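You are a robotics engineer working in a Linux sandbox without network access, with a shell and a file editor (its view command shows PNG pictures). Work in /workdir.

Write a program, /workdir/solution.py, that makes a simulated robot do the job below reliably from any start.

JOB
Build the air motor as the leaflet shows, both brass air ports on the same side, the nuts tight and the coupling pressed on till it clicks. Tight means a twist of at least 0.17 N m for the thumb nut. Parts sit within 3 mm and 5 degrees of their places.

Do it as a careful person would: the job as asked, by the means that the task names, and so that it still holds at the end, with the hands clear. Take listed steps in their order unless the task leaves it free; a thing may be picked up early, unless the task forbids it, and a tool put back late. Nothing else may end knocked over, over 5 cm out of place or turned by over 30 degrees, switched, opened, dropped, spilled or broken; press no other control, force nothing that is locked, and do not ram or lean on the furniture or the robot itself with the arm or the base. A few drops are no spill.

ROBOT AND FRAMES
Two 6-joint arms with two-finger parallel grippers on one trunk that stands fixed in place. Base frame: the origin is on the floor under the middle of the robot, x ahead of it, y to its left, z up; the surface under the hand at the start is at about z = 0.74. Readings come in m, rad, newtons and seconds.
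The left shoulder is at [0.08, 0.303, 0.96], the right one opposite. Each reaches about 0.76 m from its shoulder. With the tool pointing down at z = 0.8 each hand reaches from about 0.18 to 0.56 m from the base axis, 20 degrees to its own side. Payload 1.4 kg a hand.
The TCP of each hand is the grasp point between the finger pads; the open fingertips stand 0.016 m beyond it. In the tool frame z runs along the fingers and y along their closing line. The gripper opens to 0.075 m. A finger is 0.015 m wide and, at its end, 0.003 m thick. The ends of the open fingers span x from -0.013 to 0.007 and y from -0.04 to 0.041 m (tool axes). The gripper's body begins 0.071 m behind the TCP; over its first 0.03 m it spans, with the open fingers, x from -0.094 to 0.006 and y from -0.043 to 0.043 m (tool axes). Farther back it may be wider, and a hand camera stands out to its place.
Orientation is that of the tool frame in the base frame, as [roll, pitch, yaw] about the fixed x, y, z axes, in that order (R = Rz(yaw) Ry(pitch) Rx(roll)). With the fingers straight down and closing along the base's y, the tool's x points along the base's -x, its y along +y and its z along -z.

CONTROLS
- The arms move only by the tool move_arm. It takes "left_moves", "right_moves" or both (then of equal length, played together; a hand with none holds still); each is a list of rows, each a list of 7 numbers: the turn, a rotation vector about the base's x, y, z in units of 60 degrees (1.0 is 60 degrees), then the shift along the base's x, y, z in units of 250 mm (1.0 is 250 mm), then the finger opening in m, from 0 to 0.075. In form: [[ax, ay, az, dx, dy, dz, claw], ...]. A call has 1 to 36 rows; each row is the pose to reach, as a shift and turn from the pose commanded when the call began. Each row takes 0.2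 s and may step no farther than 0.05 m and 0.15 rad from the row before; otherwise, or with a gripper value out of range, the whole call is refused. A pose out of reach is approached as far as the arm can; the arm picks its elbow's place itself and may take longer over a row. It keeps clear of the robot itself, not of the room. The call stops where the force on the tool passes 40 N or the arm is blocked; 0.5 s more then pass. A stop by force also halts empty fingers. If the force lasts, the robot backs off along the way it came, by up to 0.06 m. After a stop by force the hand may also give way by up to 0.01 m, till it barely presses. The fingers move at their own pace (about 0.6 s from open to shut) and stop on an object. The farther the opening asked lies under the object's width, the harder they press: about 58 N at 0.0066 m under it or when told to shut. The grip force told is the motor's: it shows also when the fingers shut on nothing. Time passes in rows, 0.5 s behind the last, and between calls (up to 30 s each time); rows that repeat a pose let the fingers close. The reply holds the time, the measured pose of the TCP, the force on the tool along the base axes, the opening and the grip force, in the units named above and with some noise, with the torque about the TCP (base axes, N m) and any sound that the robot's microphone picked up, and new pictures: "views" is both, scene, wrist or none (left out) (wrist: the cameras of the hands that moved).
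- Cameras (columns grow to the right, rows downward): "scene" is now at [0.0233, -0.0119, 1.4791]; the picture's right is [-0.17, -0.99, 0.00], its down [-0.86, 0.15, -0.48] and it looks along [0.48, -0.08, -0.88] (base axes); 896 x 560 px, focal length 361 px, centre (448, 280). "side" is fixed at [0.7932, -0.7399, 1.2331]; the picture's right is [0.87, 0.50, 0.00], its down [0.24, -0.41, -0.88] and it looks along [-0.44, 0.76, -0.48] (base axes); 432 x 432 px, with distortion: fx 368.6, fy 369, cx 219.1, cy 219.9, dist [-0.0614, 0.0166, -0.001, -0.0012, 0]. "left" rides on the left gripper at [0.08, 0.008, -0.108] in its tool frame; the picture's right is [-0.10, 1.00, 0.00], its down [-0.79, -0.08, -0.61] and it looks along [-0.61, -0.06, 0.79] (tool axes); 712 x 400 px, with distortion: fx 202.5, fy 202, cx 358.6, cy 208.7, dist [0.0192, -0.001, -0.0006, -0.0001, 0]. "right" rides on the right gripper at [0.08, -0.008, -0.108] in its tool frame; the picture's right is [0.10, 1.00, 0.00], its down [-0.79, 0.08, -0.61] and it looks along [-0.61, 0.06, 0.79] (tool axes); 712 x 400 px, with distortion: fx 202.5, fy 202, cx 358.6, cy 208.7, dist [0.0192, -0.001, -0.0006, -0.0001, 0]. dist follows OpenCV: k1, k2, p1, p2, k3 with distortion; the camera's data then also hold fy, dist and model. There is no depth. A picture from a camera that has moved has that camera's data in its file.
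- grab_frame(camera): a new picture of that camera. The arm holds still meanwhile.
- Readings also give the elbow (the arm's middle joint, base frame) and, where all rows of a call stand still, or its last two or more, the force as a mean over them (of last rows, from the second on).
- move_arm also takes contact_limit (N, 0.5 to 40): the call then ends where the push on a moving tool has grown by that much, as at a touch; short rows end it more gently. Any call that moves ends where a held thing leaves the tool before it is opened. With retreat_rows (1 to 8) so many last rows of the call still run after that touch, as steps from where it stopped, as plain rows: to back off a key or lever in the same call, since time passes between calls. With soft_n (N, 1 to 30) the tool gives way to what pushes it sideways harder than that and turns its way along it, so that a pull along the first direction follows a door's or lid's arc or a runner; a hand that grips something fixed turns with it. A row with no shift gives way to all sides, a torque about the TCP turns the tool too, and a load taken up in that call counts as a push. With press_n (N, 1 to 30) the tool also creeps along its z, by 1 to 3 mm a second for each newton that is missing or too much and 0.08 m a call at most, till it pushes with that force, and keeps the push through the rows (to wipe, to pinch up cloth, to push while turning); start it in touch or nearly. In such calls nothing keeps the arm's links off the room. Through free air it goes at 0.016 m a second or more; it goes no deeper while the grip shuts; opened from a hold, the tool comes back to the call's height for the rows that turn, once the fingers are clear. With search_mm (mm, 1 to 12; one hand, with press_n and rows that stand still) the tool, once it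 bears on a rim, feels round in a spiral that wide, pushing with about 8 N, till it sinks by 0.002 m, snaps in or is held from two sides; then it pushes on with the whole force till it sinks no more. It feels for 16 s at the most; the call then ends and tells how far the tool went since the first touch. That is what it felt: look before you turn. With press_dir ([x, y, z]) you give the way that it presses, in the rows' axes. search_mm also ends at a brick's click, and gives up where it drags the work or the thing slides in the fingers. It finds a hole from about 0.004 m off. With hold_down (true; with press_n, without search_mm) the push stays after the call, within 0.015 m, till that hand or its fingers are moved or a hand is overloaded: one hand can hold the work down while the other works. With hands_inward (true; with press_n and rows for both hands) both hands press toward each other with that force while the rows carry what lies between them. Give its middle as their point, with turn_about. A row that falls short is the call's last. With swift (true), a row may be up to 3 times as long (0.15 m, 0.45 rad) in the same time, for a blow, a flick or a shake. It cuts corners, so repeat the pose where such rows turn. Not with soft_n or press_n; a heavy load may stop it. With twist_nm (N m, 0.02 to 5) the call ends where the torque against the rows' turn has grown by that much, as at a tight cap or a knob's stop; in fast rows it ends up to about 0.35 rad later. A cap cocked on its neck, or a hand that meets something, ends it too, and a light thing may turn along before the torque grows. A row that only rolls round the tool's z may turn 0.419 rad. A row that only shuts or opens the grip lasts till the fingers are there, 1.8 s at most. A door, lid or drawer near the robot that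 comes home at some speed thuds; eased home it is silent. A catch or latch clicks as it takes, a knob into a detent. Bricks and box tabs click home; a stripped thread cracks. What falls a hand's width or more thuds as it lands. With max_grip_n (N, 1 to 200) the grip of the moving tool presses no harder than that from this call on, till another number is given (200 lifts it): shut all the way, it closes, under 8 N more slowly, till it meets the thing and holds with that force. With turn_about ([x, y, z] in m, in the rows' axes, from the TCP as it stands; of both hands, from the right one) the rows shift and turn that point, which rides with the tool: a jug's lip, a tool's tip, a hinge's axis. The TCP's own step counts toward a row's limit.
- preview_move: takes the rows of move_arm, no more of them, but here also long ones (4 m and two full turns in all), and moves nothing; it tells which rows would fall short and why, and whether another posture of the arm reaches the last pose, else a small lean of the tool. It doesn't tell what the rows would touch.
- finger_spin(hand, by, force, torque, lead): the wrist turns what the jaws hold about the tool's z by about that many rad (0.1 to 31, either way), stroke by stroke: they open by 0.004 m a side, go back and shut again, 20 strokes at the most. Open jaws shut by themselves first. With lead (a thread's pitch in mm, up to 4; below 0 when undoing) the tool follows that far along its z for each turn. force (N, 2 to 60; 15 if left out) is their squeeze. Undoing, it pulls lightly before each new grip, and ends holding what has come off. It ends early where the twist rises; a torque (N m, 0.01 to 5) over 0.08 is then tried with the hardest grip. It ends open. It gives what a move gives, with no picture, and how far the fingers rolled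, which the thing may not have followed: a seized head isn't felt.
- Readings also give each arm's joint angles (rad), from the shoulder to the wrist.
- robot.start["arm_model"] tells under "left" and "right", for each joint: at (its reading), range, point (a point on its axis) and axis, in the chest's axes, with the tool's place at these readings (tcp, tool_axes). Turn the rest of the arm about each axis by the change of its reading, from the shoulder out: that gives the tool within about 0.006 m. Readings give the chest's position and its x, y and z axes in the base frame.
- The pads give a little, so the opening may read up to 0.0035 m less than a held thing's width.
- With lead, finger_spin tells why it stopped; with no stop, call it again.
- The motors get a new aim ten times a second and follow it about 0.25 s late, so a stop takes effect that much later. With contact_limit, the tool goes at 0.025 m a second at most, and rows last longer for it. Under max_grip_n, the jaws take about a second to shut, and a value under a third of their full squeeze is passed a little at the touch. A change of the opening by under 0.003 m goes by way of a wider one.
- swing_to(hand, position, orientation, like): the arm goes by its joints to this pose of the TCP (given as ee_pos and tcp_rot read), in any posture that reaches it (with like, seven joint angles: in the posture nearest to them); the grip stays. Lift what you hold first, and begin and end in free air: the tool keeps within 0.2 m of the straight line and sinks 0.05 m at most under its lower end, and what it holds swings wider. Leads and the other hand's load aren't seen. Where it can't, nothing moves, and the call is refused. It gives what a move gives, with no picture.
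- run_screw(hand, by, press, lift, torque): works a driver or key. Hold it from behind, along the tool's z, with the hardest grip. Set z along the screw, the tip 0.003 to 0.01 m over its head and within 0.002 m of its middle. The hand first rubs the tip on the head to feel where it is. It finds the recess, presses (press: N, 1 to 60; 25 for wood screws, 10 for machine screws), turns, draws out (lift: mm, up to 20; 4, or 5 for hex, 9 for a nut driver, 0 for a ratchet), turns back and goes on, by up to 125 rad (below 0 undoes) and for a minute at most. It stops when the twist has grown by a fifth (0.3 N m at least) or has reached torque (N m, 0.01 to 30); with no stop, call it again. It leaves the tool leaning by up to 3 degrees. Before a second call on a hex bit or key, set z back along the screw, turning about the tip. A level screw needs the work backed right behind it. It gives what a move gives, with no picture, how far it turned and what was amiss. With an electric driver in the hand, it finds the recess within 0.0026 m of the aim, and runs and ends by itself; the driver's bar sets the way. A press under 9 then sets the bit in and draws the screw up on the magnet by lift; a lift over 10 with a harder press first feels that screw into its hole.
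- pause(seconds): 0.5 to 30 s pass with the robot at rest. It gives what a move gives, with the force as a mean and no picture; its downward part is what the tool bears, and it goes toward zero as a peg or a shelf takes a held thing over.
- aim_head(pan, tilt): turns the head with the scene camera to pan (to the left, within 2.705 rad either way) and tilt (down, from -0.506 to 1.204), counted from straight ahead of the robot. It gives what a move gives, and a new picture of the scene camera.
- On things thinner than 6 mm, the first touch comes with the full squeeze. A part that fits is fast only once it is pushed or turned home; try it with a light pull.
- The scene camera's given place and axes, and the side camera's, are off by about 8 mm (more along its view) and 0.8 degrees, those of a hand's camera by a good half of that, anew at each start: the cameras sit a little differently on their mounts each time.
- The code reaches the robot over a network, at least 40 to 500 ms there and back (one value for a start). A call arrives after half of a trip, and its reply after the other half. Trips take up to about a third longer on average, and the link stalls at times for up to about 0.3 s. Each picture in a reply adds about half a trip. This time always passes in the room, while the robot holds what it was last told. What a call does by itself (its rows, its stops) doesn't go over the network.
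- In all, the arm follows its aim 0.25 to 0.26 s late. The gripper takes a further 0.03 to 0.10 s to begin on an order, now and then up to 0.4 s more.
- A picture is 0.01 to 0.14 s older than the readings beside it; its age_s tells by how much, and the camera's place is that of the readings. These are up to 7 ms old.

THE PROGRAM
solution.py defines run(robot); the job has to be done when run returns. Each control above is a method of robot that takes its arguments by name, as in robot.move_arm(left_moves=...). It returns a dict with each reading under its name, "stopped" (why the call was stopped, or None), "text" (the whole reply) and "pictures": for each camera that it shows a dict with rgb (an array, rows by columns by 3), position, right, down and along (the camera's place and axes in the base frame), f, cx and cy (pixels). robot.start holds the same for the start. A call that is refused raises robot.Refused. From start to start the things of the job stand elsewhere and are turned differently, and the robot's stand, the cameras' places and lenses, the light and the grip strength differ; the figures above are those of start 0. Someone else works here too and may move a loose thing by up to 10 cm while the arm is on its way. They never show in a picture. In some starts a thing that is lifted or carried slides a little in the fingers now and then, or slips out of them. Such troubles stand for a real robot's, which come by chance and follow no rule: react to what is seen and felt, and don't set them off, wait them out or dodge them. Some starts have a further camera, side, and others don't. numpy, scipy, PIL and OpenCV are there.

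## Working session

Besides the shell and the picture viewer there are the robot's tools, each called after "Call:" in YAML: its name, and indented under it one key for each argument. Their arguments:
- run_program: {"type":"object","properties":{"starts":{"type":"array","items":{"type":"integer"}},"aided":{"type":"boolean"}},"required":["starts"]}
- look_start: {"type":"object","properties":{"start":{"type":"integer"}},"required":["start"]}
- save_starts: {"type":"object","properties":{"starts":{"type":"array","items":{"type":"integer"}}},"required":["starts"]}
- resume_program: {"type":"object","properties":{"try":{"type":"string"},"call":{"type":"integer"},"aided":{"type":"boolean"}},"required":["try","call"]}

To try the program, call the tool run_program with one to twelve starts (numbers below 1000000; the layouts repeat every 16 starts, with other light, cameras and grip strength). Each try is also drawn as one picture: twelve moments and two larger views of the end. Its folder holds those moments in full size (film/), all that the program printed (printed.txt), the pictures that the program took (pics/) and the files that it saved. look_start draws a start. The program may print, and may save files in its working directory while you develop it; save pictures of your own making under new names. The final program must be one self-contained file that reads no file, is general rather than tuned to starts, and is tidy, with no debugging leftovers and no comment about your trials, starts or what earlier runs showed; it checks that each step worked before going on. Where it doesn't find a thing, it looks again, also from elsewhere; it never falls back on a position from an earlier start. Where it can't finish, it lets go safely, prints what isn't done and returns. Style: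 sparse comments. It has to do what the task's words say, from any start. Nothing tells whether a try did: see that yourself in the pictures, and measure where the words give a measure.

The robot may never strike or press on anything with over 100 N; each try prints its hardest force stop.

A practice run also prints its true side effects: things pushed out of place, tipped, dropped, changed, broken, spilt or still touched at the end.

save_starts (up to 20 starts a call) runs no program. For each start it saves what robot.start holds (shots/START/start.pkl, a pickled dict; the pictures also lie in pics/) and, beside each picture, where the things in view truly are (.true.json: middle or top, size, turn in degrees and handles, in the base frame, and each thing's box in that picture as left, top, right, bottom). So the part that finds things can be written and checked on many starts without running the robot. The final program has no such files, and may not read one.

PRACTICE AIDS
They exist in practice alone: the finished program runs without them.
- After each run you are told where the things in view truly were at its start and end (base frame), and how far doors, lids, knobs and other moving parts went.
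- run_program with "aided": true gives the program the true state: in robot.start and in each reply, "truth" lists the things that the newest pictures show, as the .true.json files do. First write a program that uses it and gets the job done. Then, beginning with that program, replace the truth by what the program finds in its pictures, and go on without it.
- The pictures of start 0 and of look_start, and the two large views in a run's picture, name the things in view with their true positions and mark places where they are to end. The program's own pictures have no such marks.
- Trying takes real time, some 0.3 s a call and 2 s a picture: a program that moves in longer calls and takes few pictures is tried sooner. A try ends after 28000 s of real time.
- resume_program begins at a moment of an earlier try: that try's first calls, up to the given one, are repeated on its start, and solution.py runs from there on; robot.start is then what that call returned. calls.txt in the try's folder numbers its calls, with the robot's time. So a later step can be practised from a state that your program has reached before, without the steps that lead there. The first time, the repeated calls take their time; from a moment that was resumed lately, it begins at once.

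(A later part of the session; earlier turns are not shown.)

```bash
cd /workdir && cat src/f_arm.py src/g_grasp.py
```

```text
# ---------------------------------------------------------------- moving the arms

STIFFNESS = np.array([80, 80, 80, 40, 10, 10])
STICK = 2.4 * MM


class Trouble(Exception):
    """A step has failed in a way that the caller may be able to mend."""


class Stopped(Trouble):
    """The robot has ended a move on its force reading."""


def camera_mount(side):
    s = 1 if side == "left" else -1
    return rigid(pose(np.array([[-0.0975 * s, -0.7866, -0.6097], [0.9952, -0.077 * s, -0.0597 * s], [0, -0.6126, 0.7904]]),
                      [0.08, 0.008 * s, -0.1066]))


class Arm:
    """One arm. Poses given to it are true poses of the tool."""

    def __init__(self, robot, scene, side):
        self.robot, self.scene, self.side = robot, scene, side
        self.tool = ToolFrame(scene.filter, side, robot.start)
        self.camera = Frame(scene.filter, self.tool, camera_mount(side), spread(4, 0.4))
        self.command, self.opening, self.held, self.other = self.tool.reading, 0.075, None, None
        self.reply, self.load, self.trim, self.grip_gap = robot.start, 0.0, np.zeros(3), 0.0
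        self.adrift, self.failures = False, []
        self.home = pose(tool_axes(0), [0.24, np.sign(SHOULDER[side][1]) * 0.44, 0.95])
        scene.tools.append(self.tool)

    def pose(self):
        return self.tool.pose()

    def reach(self, *poses):
        """The room left to the joints' ends and to the other arm's side of the bench."""
        return min(min(self.tool.joints_for(T)[1], 3 * (np.sign(self.home[1, 3]) * T[1, 3] + 0.22)) for T in poses)

    def outward(self, T):
        return unit((T[:3, 3] - SHOULDER[self.side]) * [1, 1, 0])

    def take(self, reply):
        self.reply = reply
        for tool in self.scene.tools:
            tool.read(reply)
        return reply

    def play(self, commands, opening=None, **options):
        self.opening = self.opening if opening is None else opening
        for i in range(0, len(commands), 36):
            part = commands[i:i + 36]
            rows = [[*(rotvec(T[:3, :3] @ self.command[:3, :3].T) / (60 * DEG)).tolist(),
                     *((T[:3, 3] - self.command[:3, 3]) / 0.25).tolist(), float(self.opening)] for T in part]
            reply = self.take(self.robot.move_arm(**{self.side + "_moves": rows}, **options))
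            short = "out of reach" in reply["text"]
            self.command = self.tool.reading if reply["stopped"] or short else part[-1]
            self.adrift |= bool(reply["stopped"]) or short
            if self.held and self.tool.shape.gap < 0.45 * self.grip_gap:
                raise Trouble("the %s slipped out of the fingers" % self.let_go().name)
            if reply["stopped"] and "twist_nm" not in options:
                raise Stopped("the %s arm was stopped: %s" % (self.side, reply["stopped"]))
            if short and norm(commands[-1][:3, 3] - self.command[:3, 3]) > 0.015:
                raise Trouble("the %s arm fell short" % self.side)
            if reply["stopped"] or short:
                break
        return reply

    def let_go(self):
        thing, self.held, self.load = self.held, None, 0.0
        thing.attach(self.scene.world)
        return thing

    def aim(self, T, push=0.0):
        """The joint command that holds the hand at T under its load while it pushes down."""
        q, room = self.tool.joints_for(T)
        if room < -0.01:
            raise Trouble("a pose is out of reach")
        force = (self.load - push) * T[2, :3]
        point = apply(self.held.rel, self.held.shape.middle) if self.held else np.array([0, 0, 0.016])
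        return q + jacobian(self.side, q).T @ np.r_[force, np.cross(point, force)] / STIFFNESS

    def follow(self, poses, opening=None, step=0.04, hold=2, push=0.0, **options):
        """Goes through the poses, from each to the next by its joints."""
        commands, q = [self.command], joints(self.side, self.command)
        for T in poses:
            goal = np.clip(self.aim(T, push), Q_MIN - [0, 0, 0.06, 0, 0, 0], Q_MAX)
            q = goal if q is None else q
            d = twist(commands[-1], forward(self.side, goal))
            n = max(1, int(np.ceil(max(norm(d[:3]) / step, norm(d[3:]) / 0.14))))
            while True:
                part = [forward(self.side, q + (goal - q) * (i + 1) / n) for i in range(n)]
                steps = np.array([twist(a, b) for a, b in zip([commands[-1], *part], part)])
                if norm(steps[:, :3]).max() < 0.048 and norm(steps[:, 3:]).max() < 0.147 or n > 80:
                    break
                n += 1
            commands, q = commands + part, goal
        return self.play(commands[1:] + commands[-1:] * hold, opening, **options)

    def line(self, T, opening=None, step=0.02, **options):
        start = self.pose()
        n = max(1, int(np.ceil(norm(T[:3, 3] - start[:3, 3]) / step)))
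        return self.follow([blend(start, T, (i + 1) / n) for i in range(n)], opening, **options)

    def miss(self, T):
        return T[:3, 3] - self.pose()[:3, 3]

    def sink(self, T, gain=0.0, **options):
        """A step down to T. The joints stick, so the command leads by the trim, which is learnt in free air."""
        self.line(shifted(T, self.trim), **options)
        self.trim = np.clip(self.trim + np.clip(gain * self.miss(T), -0.005, 0.005), -0.012, 0.012)
        return self.miss(T)

    def relax(self):
        """Takes the lead out of the command, so that the hand stays where it is when it is shaken."""
        self.follow([self.pose()], hold=1)

    def fingers(self, opening, **options):
        return self.play([self.command], opening, **options)

    def view(self):
        return View(self.robot.grab_frame(camera=self.side)["pictures"][self.side], self.camera)

    def look(self, *wanted, watch=None):
        """Takes a picture and fits it. The held part may have slid, and the watched one may have been moved."""
        for again in (0, 1):
            if again:
                self.take(self.robot.pause(seconds=0.7))
            view, T = self.view(), self.pose()
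            if self.held:
                slide = self.held.variance(spread([0, 0, 4], 0), pose(None, T[:3, 3]))
                slide += self.held.variance(spread([0.5 + 3 * again, 0, 0.5 + 3 * again], [0, 6 + 8 * again, 0]), T)
                self.scene.has_moved(view, self.held, slide)
            if watch:
                shove = watch.variance(spread([6, 6, 0], [0, 0, 8]), pose(None, watch.pose()[:3, 3]))
                self.scene.has_moved(view, watch, shove)
            found = self.scene.fit(view, wanted)
            if wanted[0] in found and len(set(found) & set(wanted)) >= min(2, len(wanted)):
                break
        return found

    def surface(self, T=None):
        """Points on the hand, the forearm and the upper arm."""
        T = self.pose() if T is None else T
        t = np.linspace(0, 1, 7)[:, None, None, None]
        hand = [(p[:, None] * t + p * (1 - t)).reshape(-1, 3) for p in Gripper.pieces(self.tool.shape.gap)]
        hand = np.unique(np.round(np.vstack(hand) / 0.008), axis=0) * 0.008
        points = chain(self.side, self.tool.joints_for(T)[0])[1]
        bones = np.vstack([np.linspace(points[i], points[i + 1], 9) for i in (1, 2, 3)])
        ball = 0.04 * unit(np.array(block(*[(-1, 0, 1)] * 3), float))
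        return np.vstack([apply(T, hand), (bones[:, None] + ball).reshape(-1, 3)])

    def clearance(self, T, gap, points):
        low = min(apply(T, p)[:, 2].min() for p in Gripper.pieces(gap)[::-1]) - TABLE
        return min(low, Gripper.distance(apply(inv(T), points), gap))

    def outline(self, T):
        """Corners of the hand and its load."""
        P = np.vstack(Gripper.pieces(self.opening))
        return apply(T, np.vstack([P, apply(self.held.rel, self.held.shape.corners)]) if self.held else P)

    def above(self, T, height):
        """A pose higher up. A nearly straight arm misses its aim, so it is drawn in as it rises."""
        q = self.tool.joints_for(T)[0]
        straight = 1 if q is None else ramp(q[2], 55 * DEG, 40 * DEG)
        return shifted(T, height * (UP - 0.4 * straight * self.outward(T)))

    def raised(self, T, level):
        """Poses that take the hand and its load from T up above a level, drawing in where the reach ends."""
        path, need = [], level - self.outline(T)[:, 2].min()
        steps = int(np.ceil(need / 0.03))
        for i in range(steps):
            options = [shifted(self.above(T, need / steps), k * 0.004 * self.outward(T)) for k in (*range(0, -14, -1), 1, 2, 3)]
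            T = next((U for bend in (48 * DEG * (i > 0), 0) for U in options
                      if self.reach(U) > 0.015 and self.tool.joints_for(U)[0][2] > bend), options[0])
            path.append(T)
        return path

    def route_room(self, poses, gap):
        """The least room that the hand and its load have along a route, not counting its tight ends."""
        qs = [self.tool.joints_for(T) for T in poses]
        if min(room for _, room in qs[1:]) < 0:
            return -1.0
        points = np.vstack([self.scene.cloud(self.pose()[:3, 3], 2, self.held), self.other.surface()])
        load = self.held and ConvexHull(apply(self.held.rel, self.held.shape.corners)).equations
        least = 0.03
        for (a, _), (b, _) in zip(qs, qs[1:]):
            for t in np.linspace(0, 1, int(np.abs(b - a).max() / 0.04) + 2)[1:]:
                T = self.tool.true_pose(a + t * (b - a))
                near = points[np.abs(points - T[:3, 3]).max(1) < 0.28]
                room = self.clearance(T, gap, near)
                if self.held:
                    P = apply(inv(T), near[norm(near - T[:3, 3]) < 0.11])
                    room = min(room, self.outline(T)[:, 2].min() - TABLE, *(P @ load[:, :3].T + load[:, 3]).max(1))
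                ends = min(norm(T[:3, 3] - E[:3, 3]) for E in (poses[0], poses[-1]))
                least = min(least, room + max(0, 0.014 - 0.25 * ends))
        return least

    def route(self, T, opening=None, least=0.003):
        """Poses that lead to T through free air, or None. Corners are repeated so that they are not cut."""
        start, best = self.pose(), (least, None)
        gap = max(self.tool.shape.gap, self.opening if opening is None else opening)
        routes = [(0, []), (0.85, []), (0.87, []), (0.89, []), (0.87, [self.home]), (0.835, [])]
        for level, via in routes[int(norm(T[:2, 3] - start[:2, 3]) > 0.04):]:
            up, down = self.raised(start, level), [T, *self.raised(T, level)]
            poses = [*up, *up[-1:] * 2, *via, *down[1:][-1:] * 2, *down[::-1]]
            best = max(best, (self.route_room([start, *poses], gap), poses), key=lambda b: b[0])
            if best[0] > 0.012:
                break
        return best[1]

    def travel(self, T, opening=None, route=None):
        route = route or self.route(T, opening)
        if not route:
            raise Trouble("no free way for the %s arm" % self.side)
        self.follow(route, opening, hold=4)
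        self.trim = -STICK * UP
        if norm(self.miss(T)) > 0.025:
            raise Trouble("the %s hand did not get to its place" % self.side)

    def park(self):
        if norm(self.pose()[:3, 3] - self.home[:3, 3]) > 0.02:
            self.travel(self.home, route=self.route(self.home, least=-0.02))
        if self.adrift:
            # After a move that was cut short, only an absolute move tells again what the robot is aiming at.
            T = forward(self.side, self.aim(self.home))
            self.take(self.robot.swing_to(hand=self.side, position=T[:3, 3].tolist(),
                                          orientation=Rotation.from_matrix(T[:3, :3]).as_euler("xyz").tolist()))
            self.command, self.adrift = T, False
# ---------------------------------------------------------------- choosing a grip

TILTS = np.array([0, 10, 20, 30, 38, 45, 50, 52.5, 55, 60, 62, 64, -15]) * DEG
AROUND = np.arange(-180, 180, 15) * DEG


class Grip:
    """Where a part is gripped: how low the fingertips reach on it, its width there, and from which headings."""

    def __init__(self, tip, width, turns=None, back=0.0, room=22):
        self.tip, self.width, self.back = tip * MM, width * MM, back * MM
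        self.turns = None if turns is None else np.array([t + k for t in turns for k in (0, 180)]) * DEG
        self.wide, self.narrow = min(0.075, self.width + room * MM), self.width + 0.008

    def tool(self, turn, tilt):
        """The tool's pose in the part's frame."""
        R = tool_axes(turn, tilt)
        pad = np.array([4 * MM * np.clip(tilt / (30 * DEG), -1, 1), 0, 0.016])
        return pose(R, rz(turn) @ [-self.back, 0, self.tip] - R @ pad)

    def holds(self, tilts):
        """Pairs of a cost and the tool's poses on the part that have it."""
        return [(1.5 * tilt ** 2 + 0.3 * (tilt < 0), [self.tool(a, tilt) for a in (AROUND if self.turns is None else self.turns)])
                for tilt in TILTS if tilts[0] - 0.1 < tilt / DEG < tilts[1] + 0.1]


class Pinch(Grip):
    """A grip on a round part that lies on its side, at the given angles between the fingers and its axis."""

    def __init__(self, kind, angles):
        radius, place = LYING[kind]
        super().__init__(place - 4, 2 * radius, ())
        self.angles = np.array(angles) * DEG

    def holds(self, tilts):
        ways = [tool_axes(np.pi * (a < 0), a) for a in self.angles]
        return [(0.0, [pose(R, UP * (self.tip + 0.004) - 0.0105 * R[:, 2]) for R in ways])]


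GRIPS = {"base": [Grip(5, 54, (-33, 33)), Grip(8, 54, (-33, 33))], "cylinder": [Grip(16, 54, (-33, 33))],
         "plate": [Grip(2.5, 54, (-30, 0, 30)), Grip(6, 54, (-30, 0, 30))], "rotor": [Grip(55, 10, range(0, 180, 15), room=36)],
         "bearing": [Grip(4.5, 26)], "nut": [Grip(16, 24)],
         "vane": [Grip(28, 3, (0,), 3), Grip(31, 3, (0,), 3.5), Grip(31.5, 3, (-7, 7), 3.5)],
         "coupling": [Grip(10, 22), Grip(16.5, 22, back=-1), Grip(26.5, 15, back=-1.5)]}
SHAFT, FLANKS, NUT = Grip(63, 10, range(0, 180, 15)), Grip(44, 55.5, (-8, 0, 8), -1), Grip(18, 24, room=11)
WEIGHTS = {"base": 4.0, "cylinder": 1.7, "plate": 2.5, "rotor": 2.5, "bearing": 0.2, "vane": 0.0, "nut": 0.4, "coupling": 0.3}


def strain(arm, T, gaps, points, rise, least=0.0025):
    """The cost of coming down to T from rise above it; infinite where that cannot be done."""
    room = arm.reach(T)
    if room < 0.03:
        return np.inf
    room = min(room, arm.reach(arm.above(T, rise)))
    if room < 0.03 or arm.reach(shifted(T, 0.004 * arm.outward(T))) < 0:
        return np.inf
    floor = min(apply(T, p)[:, 2].min() for p in Gripper.BODY) - TABLE - 0.002
    P, q = apply(inv(T), points), arm.tool.joints_for(T)[0]
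    free = min(floor, *(Gripper.distance(P - h * T[2, :3], gap) for h in (0, 0.012, 0.03) for gap in gaps))
    if free < least:
        return np.inf
    failed = sum(norm(d[:3]) < 0.08 and norm(d[3:]) < 0.35 for d in (twist(T, U) for U in arm.failures))
    stretched = 2 * ramp(q[2], 52 * DEG, 26 * DEG) + 3 * ramp(q[2], 36 * DEG, 26 * DEG)
    return 0.04 / room + stretched + failed + (floor < 0.007) + 0.003 / (free - least + 0.001) + 0.1 * abs(q[5])


class Plan:
    """Which arm takes which thing, the tool's pose on the thing, and the thing's pose at the end."""

    def __init__(self, cost, arm, thing, grip, hold, target):
        self.cost, self.arm, self.thing, self.grip, self.hold, self.target = cost, arm, thing, grip, hold, target


def spun(targets, turns=AROUND):
    return [T @ pose(rz(a)) for T in targets for a in turns]


def best_end(arm, grip, ends, points, rise):
    """The cheapest of the tool poses at which a part might be left, as (cost, pose)."""
    return min(((strain(arm, T, (grip.width, grip.narrow), points, rise, -0.001), T) for T in ends), key=lambda e: e[0])


def plan_carry(scene, arms, thing, targets, rise, tilts=(-15, 60), grips=None, headings=AROUND, sweep=0.0, here=None):
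    """The best way to take a thing, unless it is held already, and bring it down to one of the targets; or None."""
    here, best = thing.pose() if here is None else here, None
    points = [scene.cloud(T[:3, 3], 0.3, thing) for T in (here, targets[0])]
    for arm in arms:
        if arm.held is thing:
            turns = [0] if thing.shape.period or lying(targets[0]) else np.subtract(headings, heading(inv(thing.rel)) + np.pi)
            cost, end = best_end(arm, arm.grip, [T @ inv(thing.rel) for T in spun(targets, turns)], points[1], rise)
            return Plan(cost, arm, thing, arm.grip, inv(thing.rel), end @ thing.rel) if cost < np.inf else None
    skin = np.vstack([apply(inv(thing.pose()) @ t.pose(), t.shape.skin) for t in scene.things if t.rides_on(thing)])
    for grip in grips or GRIPS[thing.name]:
        own = skin[skin[:, 2] > grip.tip + 0.03]
        for base, holds in grip.holds(tilts):
            for arm in (a for a in arms if not a.held and (not best or best.cost > base + 0.4)):
                end = None
                for hold in holds:
                    cost = base + strain(arm, here @ hold, [grip.wide], points[0], 0.025)
                    if cost == np.inf or Gripper.distance(apply(inv(hold), own), grip.wide, False) < 0.001:
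                        continue
                    if end is None or grip.turns is not None:
                        turns = np.subtract(headings, heading(hold) + np.pi) if grip.turns is None else [0]
                        more, end = best_end(arm, grip, [T @ hold for T in spun(targets, turns)], points[1], rise)
                    if sweep and more < np.inf:
                        more += max(strain(arm, here @ pose(rz(a)) @ hold, [grip.width], points[0], rise)
                                    for a in np.linspace(0, sweep, 6)[1:-1])
                    if cost + more < (best.cost if best else np.inf):
                        best = Plan(cost + more, arm, thing, grip, hold, end @ inv(hold))
        if best:
            break
    return best
```

```bash
cd /workdir && cat src/h_bench.py src/i_hands.py
```

```text
# ---------------------------------------------------------------- knowing the bench

def note(*words):
    pass


class Bench:
    """Finds the things and keeps track of them."""

    def __init__(self, robot):
        self.robot, self.scene = robot, Scene()
        self.filter, self.world = self.scene.filter, self.scene.world
        self.left, self.right = self.arms = [Arm(robot, self.scene, side) for side in SHOULDER]
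        self.left.other, self.right.other = self.right, self.left
        self.neck = Frame(self.filter, None, np.eye(4), np.zeros(6))
        self.head = Frame(self.filter, self.neck, np.eye(4), spread([6, 6, 10], 0.8))
        self.built, self.top, self.base, self.sought = [], None, None, None
        for arm in self.arms:
            match = locate(View(robot.start["pictures"][arm.side], arm.camera), arm.tool, [],
                           self.scene.doubt(arm.camera, arm.tool))
            if match and match.share > 0.4:
                self.filter.commit([term(self.filter, match.outline, match.rel, 1)])
        self.doubt = self.filter.P.copy()

    def overview(self, pan=0.0, tilt=1.0):
        for arm in self.arms:
            arm.park()
        picture = self.robot.aim_head(pan=pan, tilt=tilt)["pictures"]["scene"]
        self.neck.rel = told_pose(picture)
        return View(picture, self.head)

    def peek(self, point, turn=0.0):
        """Brings a free hand's camera near a point, from a heading turned by about that much. Returns the arm."""
        options = []
        for arm in self.arms:
            out = arm.outward(pose(None, point))
            for a, tilt, back in block(np.linspace(-92, 92, 9) * DEG, TILTS[:5], (0.0, 0.04, 0.08, 0.13, 0.2)):
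                yaw = np.arctan2(out[1], out[0]) + a
                T = pose(tool_axes(yaw, tilt), [*(point[:2] - back * rz(yaw)[:2, 0]), 0.865])
                across = max(0, -np.sign(arm.home[1, 3]) * T[1, 3])
                options.append((norm((T @ arm.camera.rel)[:3, 3] - point) + 0.03 * tilt + 0.15 * abs(a - turn) + across, arm, T))
        for _, arm, T in sorted(options, key=lambda o: o[0]):
            if not arm.held and arm.reach(T) > 0.08 and arm.clearance(T, 0.06, self.scene.walls) > 0.025:
                arm.other.park()
                route = arm.route(T, 0.06)
                if route:
                    arm.travel(T, 0.06, route)
                    return arm
        raise Trouble("no hand can look there")

    def settle(self, thing, level=TABLE):
        """Takes in that a thing stands upright on a level, or lies on its side there."""
        thing.shape, axis = shape_at(thing.name, thing.pose()), 0 if lying(thing.pose()) else 2
        level += 0 if axis else LYING[thing.name][0] * MM
        self.filter.constrain(self.world, thing, lambda T: [T[2, 3] - level, *np.delete(T[2, :3], axis)], [0.05 * MM, 1e-3, 1e-3])

    def found_at(self, thing, T):
        """Starts afresh with a thing that one picture shows at T."""
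        sd = spread([20, 20, 0.05], [0.05, 0.05, 9 * bool(thing.shape.period or lying(T))])
        thing.reset(self.world, T, np.zeros(6))
        thing.loosen(spread([20, 20, 8], [3, 3, 0]) if thing.name == "bearing" else sd, pose(None, T[:3, 3]))
        thing.shape, thing.nearest = shape_at(thing.name, T), 0.0

    def survey(self, number=0):
        """Finds every thing with the head, then looks at each from near."""
        scene, pans = self.scene, np.array([0, 0.35, -0.35, 0, 0]) + 0.1 * np.sin(2 * number)
        scene.things.clear()
        self.filter.P = np.pad(self.doubt, (0, len(self.filter.x) - len(self.doubt)))
        for pan, tilt in zip(pans, (1.0, 0.9, 0.9, 0.7, 1.2)):
            view, known = self.overview(pan, tilt), len(scene.things)
            if not known:
                self.top, scene.walls = free_bench(view)
            for kind, count in COUNTS.items():
                need = count - len(scene.all(kind))
                for match in detect(view, kind, scene.things, self.top, need + 2, number > 0)[:need] if need else ():
                    self.found_at(scene.add(kind), match.place)
            scene.fit(view, scene.things[known:])
            if len(scene.things) == sum(COUNTS.values()):
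                break
        else:
            raise Trouble("not found: " + ", ".join(k for k, n in COUNTS.items() if len(scene.all(k)) < n))
        for y in (-0.06, -0.02, 0.02, 0.06):
            vane = scene.add("vane")
            vane.reset(scene.all("vane rack")[0], pose(None, [0, y, 0.006]), spread([0.8, 0.5, 0.2], [1.5, 1, 1]))
            vane.attach(self.world)
        for thing in sorted(scene.things[:-4], key=lambda t: (t.name != "cylinder", t.name == "bearing", t.pose()[1, 3])):
            self.study(thing)
        self.base = scene.all("base")[0]

    def study(self, thing):
        """Looks at a thing from near, and from other sides while there is doubt about it."""
        for turn in np.array([0, 70, -70, 35, -35]) * DEG:
            if not turn and thing.name in ("nut", "coupling", "rotor", "plate") and 0 < thing.nearest < 0.3:
                return
            arm = self.peek(apply(thing.pose(), thing.shape.middle), turn)
            view = arm.view()
            found = self.scene.fit(view, [] if thing.name == "bearing" else [thing], 5)
            if thing.name == "bearing":
                found.update(self.study_bearing(view, thing))
            for other in found:
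                distance = norm(view.camera.pose()[:3, 3] - other.pose()[:3, 3])
                other.nearest = min(other.nearest or 1, distance)
            if thing not in found:
                if not self.find_again(view, thing, 0.14) and turn:
                    break
            elif thing.name == "vane rack":
                return self.scene.fit(view, self.scene.all("vane"), 0)
            elif thing.name == "bearing rack":
                return self.choose(view, thing, [thing.pose(), thing.pose() @ pose(rz(np.pi))], spread([1, 1, 0], [0, 0, 1]))
            elif thing.name == "bearing":
                if turn:
                    return self.rest_bearing(thing)
            elif thing.name not in PORTS or abs(thing.port) > 25:
                return self.face_port(thing)
        if thing.name in PORTS and thing.nearest:
            return self.face_port(thing)
        raise Trouble("the %s is not to be seen" % thing.name)

    def face_port(self, thing):
        """Turns the model round if the port was seen on its other flank. Says whether it did."""
        if thing.port >= 0:
            return False
        note("  FLIP", thing.name, thing.port)
        thing.turn(rz(np.pi))
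        thing.loosen(spread([2, 2, 0], [0, 0, 3]))
        thing.port *= -1
        return True

    def choose(self, view, thing, places, sd):
        """Moves a thing to the one of several poses that the view bears out best."""
        others = self.scene.things + self.scene.tools
        match = locate(view, thing, others, self.scene.doubt(view.camera, thing) + thing.variance(sd), places)
        if match:
            thing.turn((inv(thing.pose()) @ view.camera.pose() @ match.outline.rel)[:3, :3])
            thing.loosen(sd)
        return self.scene.fit(view, [thing], 0)

    def study_bearing(self, view, bearing):
        """A bearing may sit on its peg, lie beside it or lean on it."""
        T = bearing.pose()
        return self.choose(view, bearing, [T, *(pose(R, T[:3, 3]) for R in LEANS)], spread(1.5, [7, 7, 0]))

    def rest_bearing(self, bearing):
        T, levels = bearing.pose(), TABLE + np.array([0, 0.016, 0.026])
        note("  bearing", show(T))
        if lean(T) < 12 * DEG and np.abs(levels - T[2, 3]).min() < 0.004:
            bearing.loosen(spread(0.5, [3, 3, 0]))
            self.settle(bearing, levels[np.abs(levels - T[2, 3]).argmin()])

    def crown(self, thing):
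        """The thing itself, or the top of what is built on it."""
        return next((t for t in self.built[::-1] if t.name in ("plate", "cylinder") and t.rides_on(thing)), thing)

    def find_again(self, view, thing, reach):
        """Searches a view for a thing that has left its place."""
        others = [t for t in self.scene.things if not t.rides_on(thing)] + self.scene.tools
        part, before = self.crown(thing), thing.pose()
        rel, region = inv(before) @ part.pose(), self.top * (norm(GRID - apply(before, thing.shape.middle)[:2]) < reach)
        matches = detect(view, part.name, others, region, 4, True, rel[2, 3])
        if matches:
            T = matches[0].place @ inv(rel)
            note("  FOUND", thing.name, show(before), "->", show(T), " ".join("%.2f" % m.score for m in matches))
            if part is thing:
                thing.port = 0.0
            if thing.name in PORTS and np.cos(heading(T) - heading(before)) < 0:
                T = T @ pose(rz(np.pi))
            self.found_at(thing, T)
            self.scene.fit(view, [part], 0)
        return bool(matches)

    def examine(self, thing):
        """Looks anew from near at a thing that may have been disturbed."""
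        part = self.crown(thing)
        arm = self.peek(apply(part.pose(), part.shape.middle))
        if part is not thing:
            arm.look(part, thing, watch=thing)
        else:
            if thing.name in LYING:
                self.find_again(arm.view(), thing, 0.06)
            thing.nearest = 0.0
            self.study(thing)

    def take_stock(self):
        """Checks with the head that the loose things are where they were, and follows those that are not."""
        view = self.overview()
        loose = [t for t in self.scene.things if t.parent is self.world and "rack" not in t.name]
        found = self.scene.fit(view, [self.crown(t) for t in loose])
        for thing in loose:
            T, match = thing.pose(), found.get(self.crown(thing))
            if match and T[2, 3] > TABLE + 0.005 and norm(T[:2, 3] - self.base.pose()[:2, 3]) < 0.04:
                continue
            doubtful = not match or match.merit < 0.75
            if thing is self.sought:
                if doubtful and not self.find_again(view, thing, 0.2):
                    self.find_again(view, thing, 2)
            elif not doubtful or thing.name == "vane" or not self.find_again(view, thing, 0.2):
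                continue
            with suppress(Trouble):
                self.examine(thing)
# ---------------------------------------------------------------- taking and leaving things

class Hands(Bench):
    def come_to(self, plan, alone=True):
        """Brings the open fingers round a thing."""
        arm, thing, grip, planned = plan.arm, plan.thing, plan.grip, plan.thing.pose()
        self.sought = whole = self.base if thing in self.built else thing
        if alone:
            arm.other.park()

        def goal(height=0.0):
            return arm.above(thing.pose() @ plan.hold, height)

        def check(most):
            found = arm.look(thing, *self.landmarks(thing), watch=whole)
            d = twist(planned, thing.pose())
            if not (thing in found or thing is whole and len(set(found) & set(self.landmarks(thing))) > 1) \
                    or norm(d[:3]) > most or norm(d[3:]) > 12 * DEG:
                raise Trouble("the %s is not where it was" % thing.name)

        top = apply(thing.pose(), thing.shape.corners)[:, 2].max()
        arm.travel(arm.raised(goal(), max(top + 0.02, arm.outline(goal())[:, 2].min() + 0.045))[-1], grip.wide)
        check(0.02)
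        if self.face_port(thing):
            raise Trouble("the port of the %s is on the other side" % thing.name)
        if norm(twist(planned, thing.pose())[:3]) > 0.005 and \
                strain(arm, goal(), [grip.wide], self.scene.cloud(planned[:3, 3], 0.3, whole), 0.02, 0.001) == np.inf:
            raise Trouble("the %s is not where it was" % thing.name)
        planned = thing.pose()
        arm.follow([*arm.raised(goal(0.02), arm.outline(arm.pose())[:, 2].min() - 0.01)[::-1], goal(0.02)])
        for again in range(3):
            if again:
                arm.line(goal(0.02))
            arm.sink(goal(0.012), 0.8)
            check(0.01)
            arm.sink(goal(0.004), 0.7)
            arm.sink(goal(), 0.3)
            arm.relax()
            check(0.01)
            miss = arm.miss(goal())
            note("  at grip", mm(miss))
            if abs(miss[2]) < 0.0013 + 0.0005 * again and norm(miss[:2]) < 0.0025 + 0.0005 * again:
                break
        if norm(miss) > 0.007:
            raise Trouble("the fingers do not get round the %s" % thing.name)

    def landmarks(self, thing):
        """The parts of the motor that can be seen, if the thing is on it or on its way there."""
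        if thing not in self.built and not isinstance(thing.parent, ToolFrame):
            return []
        return [t for t in self.built[::-1] if t is not thing and t.name not in ("vane", "bearing")]

    @staticmethod
    def close_on(arm, thing, grip):
        arm.grip, arm.grip_gap = grip, arm.fingers(0)[arm.side + "_finger_gap"]
        note("  closed", thing.name, arm.grip_gap)
        if not max(grip.width - 0.005, 0.0008) < arm.grip_gap < grip.width + 0.003:
            raise Trouble("the fingers missed the %s" % thing.name)

    def pick(self, plan):
        arm, thing, grip = plan.arm, plan.thing, plan.grip
        note("PICK", thing.name, arm.side, "%.2f" % plan.cost, show(thing.pose() @ plan.hold), show(plan.target @ plan.hold))
        if arm.held is thing:
            return
        self.come_to(plan)
        self.close_on(arm, thing, grip)
        arm.held, arm.load = thing, sum(WEIGHTS[t.name] for t in self.scene.things if t.rides_on(thing))
        thing.attach(arm.tool)
        thing.loosen(spread([0.4, 2, 0.3], [2, 0.7, 2]), arm.pose())
        arm.tool.forget(0.7)
        point = [0, 0, grip.tip + 0.004]
        self.filter.constrain(arm.tool, thing, lambda T: [apply(T, point)[1], T[1, 2]], [0.2 * MM, 0.4 * DEG])
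        if thing.name == "vane":
            self.filter.constrain(arm.tool, thing, lambda T: T[1, 0], 0.3 * DEG)
        self.lift(arm)
        self.see_held(arm)

    @staticmethod
    def see_held(arm, *marks, watch=None):
        found = arm.look(arm.held, *marks, watch=watch)
        if arm.held not in found:
            raise Trouble("the %s sits askew in the fingers" % arm.held.name)
        return found

    def lift(self, arm, height=0.025):
        """Straight up, and clear of the motor if the load is on it."""
        level = arm.outline(arm.pose())[:, 2].min() + height
        if arm.held and self.built and arm.held is not self.base \
                and norm(arm.held.pose()[:2, 3] - self.base.pose()[:2, 3]) < 0.05:
            level = max(level, self.motor_top() + 0.012)
        arm.follow(arm.raised(arm.pose(), level), step=0.015)

    def motor_top(self):
        return max(apply(t.pose(), t.shape.corners)[:, 2].max() for t in self.built)

    @staticmethod
    def release(arm, opening):
        arm.load = 0.0
        arm.relax()
        arm.let_go()
        arm.fingers(opening)
        arm.tool.forget(0.7)

    def set_down(self, plan):
        arm, thing = plan.arm, plan.thing

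        def goal(height):
            return shifted(plan.target, UP * height) @ inv(thing.rel)

        arm.travel(goal(0.025))
        arm.look(thing)
        arm.line(goal(0.016))
        arm.sink(goal(0.008), 0.8)
        arm.look(thing)
        arm.sink(goal(0.001))
        arm.sink(goal(-0.001), push=arm.load, step=0.005)
        note("  set down", mm(arm.miss(goal(0))), state(arm))
        self.release(arm, plan.grip.wide)
        self.sought = thing
        thing.loosen(spread([1, 1, 3], [3, 3, 1.5]), pose(None, thing.pose()[:3, 3]))
        self.settle(thing)
        self.lift(arm, 0.03)
        if isinstance(plan.grip, Pinch):
            self.examine(thing)
        elif thing not in arm.look(thing, watch=thing):
            raise Trouble("the %s did not stay where it was put" % thing.name)

    def move(self, plan):
        self.pick(plan)
        self.set_down(plan)

    def free_spots(self, thing, side):
        """Places on the bench, away from the motor, that the hand on that side reaches; the best first."""
        P = self.scene.cloud(np.array([0.3, 0, TABLE]), 0.7, thing)[::3, :2]
        spots = np.array(block(np.arange(0.28, 0.47, 0.02), side * np.arange(0.1, 0.47, 0.02), [TABLE]))
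        spots = spots[self.top[tuple(np.round((spots[:, :2] - GRID[0, 0]) / CELL).astype(int).T)] > 0]
        room = np.array([min(norm(P - s[:2]).min(), norm(s[:2] - self.site[:2, 3]) - 0.06) for s in spots])
        score, best = np.minimum(room - thing.shape.radius, 0.07) - 0.15 * norm(spots[:, :2] - [0.36, 0.2 * side]), []
        for i in np.argsort(-score):
            if room[i] > thing.shape.radius + 0.01 and all(norm(spots[i] - s) > 0.05 for s in best):
                best.append(spots[i])
        return best

    def aside(self, thing, rests, grips=None, then=None, spots=3):
        """A plan to leave a thing in one of its rests on a free spot; if possible so that `then` finds a way on from there."""
        side, best = np.sign(thing.pose()[1, 3]) or 1, None
        for spot in self.free_spots(thing, side)[:spots] + self.free_spots(thing, -side)[:spots // 3]:
            targets = [shifted(T, spot) for T in rests]
            first = plan_carry(self.scene, self.arms, thing, targets, 0.025, grips=grips)
            best = best or first
            if first and (not then or then(first.target)):
                return first
            targets = [T for T in targets if first and len(targets) > 1 and then(T)]
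            plan = targets and plan_carry(self.scene, self.arms, thing, targets, 0.025, grips=grips)
            if plan:
                return plan
        return best

    def stand_up(self, thing):
        """A plan that sets a fallen part upright, or else lays it down where that can be done."""
        upright, grips = spun([np.eye(4)], AROUND), [Pinch(thing.name, (52, 57, 62, -42, -36, -30))]
        plan = self.aside(thing, upright, grips, spots=9)
        if plan:
            return plan

        def then(here):
            points = self.scene.cloud(here[:3, 3], 0.3, thing)
            return any(strain(arm, here @ hold, [grips[0].wide], points, 0.025) < 2
                       for arm in self.arms for hold in grips[0].holds(None)[0][1])

        return self.aside(thing, [on_side(thing.name, a) for a in AROUND[::2]],
                          [Pinch(thing.name, (90, 110, 70, 130, -90, -70, -110, -50))], then, 6)

    def set_aside(self, thing, then=None):
        if lying(thing.pose()) and thing.name in LYING:
            plan = self.stand_up(thing)
        else:
            plan = self.aside(thing, spun([np.eye(4)], AROUND[::2] if thing.shape.period else [0]), then=then)
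        if not plan:
            raise Trouble("no hand can take the %s" % thing.name)
        self.move(plan)

    def fetch(self, thing, targets, rise, tilts=(-15, 60), headings=AROUND):
        """Takes a thing so that it can be put on one of the targets, moving it to a better place first if need be."""
        def way(here=None):
            return plan_carry(self.scene, self.arms, thing, targets(), rise, tilts, None, headings, here=here)

        for _ in range(4):
            for arm in self.arms:
                if arm.held and arm.held.name != "vane" and (arm.held is not thing or isinstance(arm.grip, Pinch) or not way()):
                    self.put_away(arm)
            plan = None if thing.parent is self.world and lying(thing.pose()) else way()
            if plan:
                self.pick(plan)
                return plan
            if thing.name == "vane":
                break
            note("RELAY")
            self.set_aside(thing, way)
        raise Trouble("no hand can bring the %s to its place" % thing.name)

    def put_away(self, arm):
        """Leaves what a hand holds on a free spot."""
        thing, rests = arm.held, spun([np.eye(4)], AROUND if arm.held.shape.period else [0])
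        self.lift(arm)
        plan = self.aside(thing, rests, spots=12)
        if not plan and isinstance(arm.grip, Pinch):
            plan = self.aside(thing, [on_side(thing.name, a) for a in AROUND], spots=12)
        if not plan:
            raise Trouble("there is no place to leave the %s" % thing.name)
        self.set_down(plan)

    def clear_hands(self, keep=()):
        """Lets go of everything but the kinds of things to keep, and parks the arms."""
        for arm in sorted(self.arms, key=lambda a: -a.pose()[2, 3]):
            low = arm.outline(arm.pose())[:, 2].min()
            if arm.held and arm.held.name not in keep:
                self.put_away(arm)
            elif low < 0.85:
                arm.relax()
                if not arm.held:
                    arm.fingers(max(arm.opening, min(0.075, arm.tool.shape.gap + 0.012)))
                self.lift(arm, 0.855 - low)
            arm.park()
```

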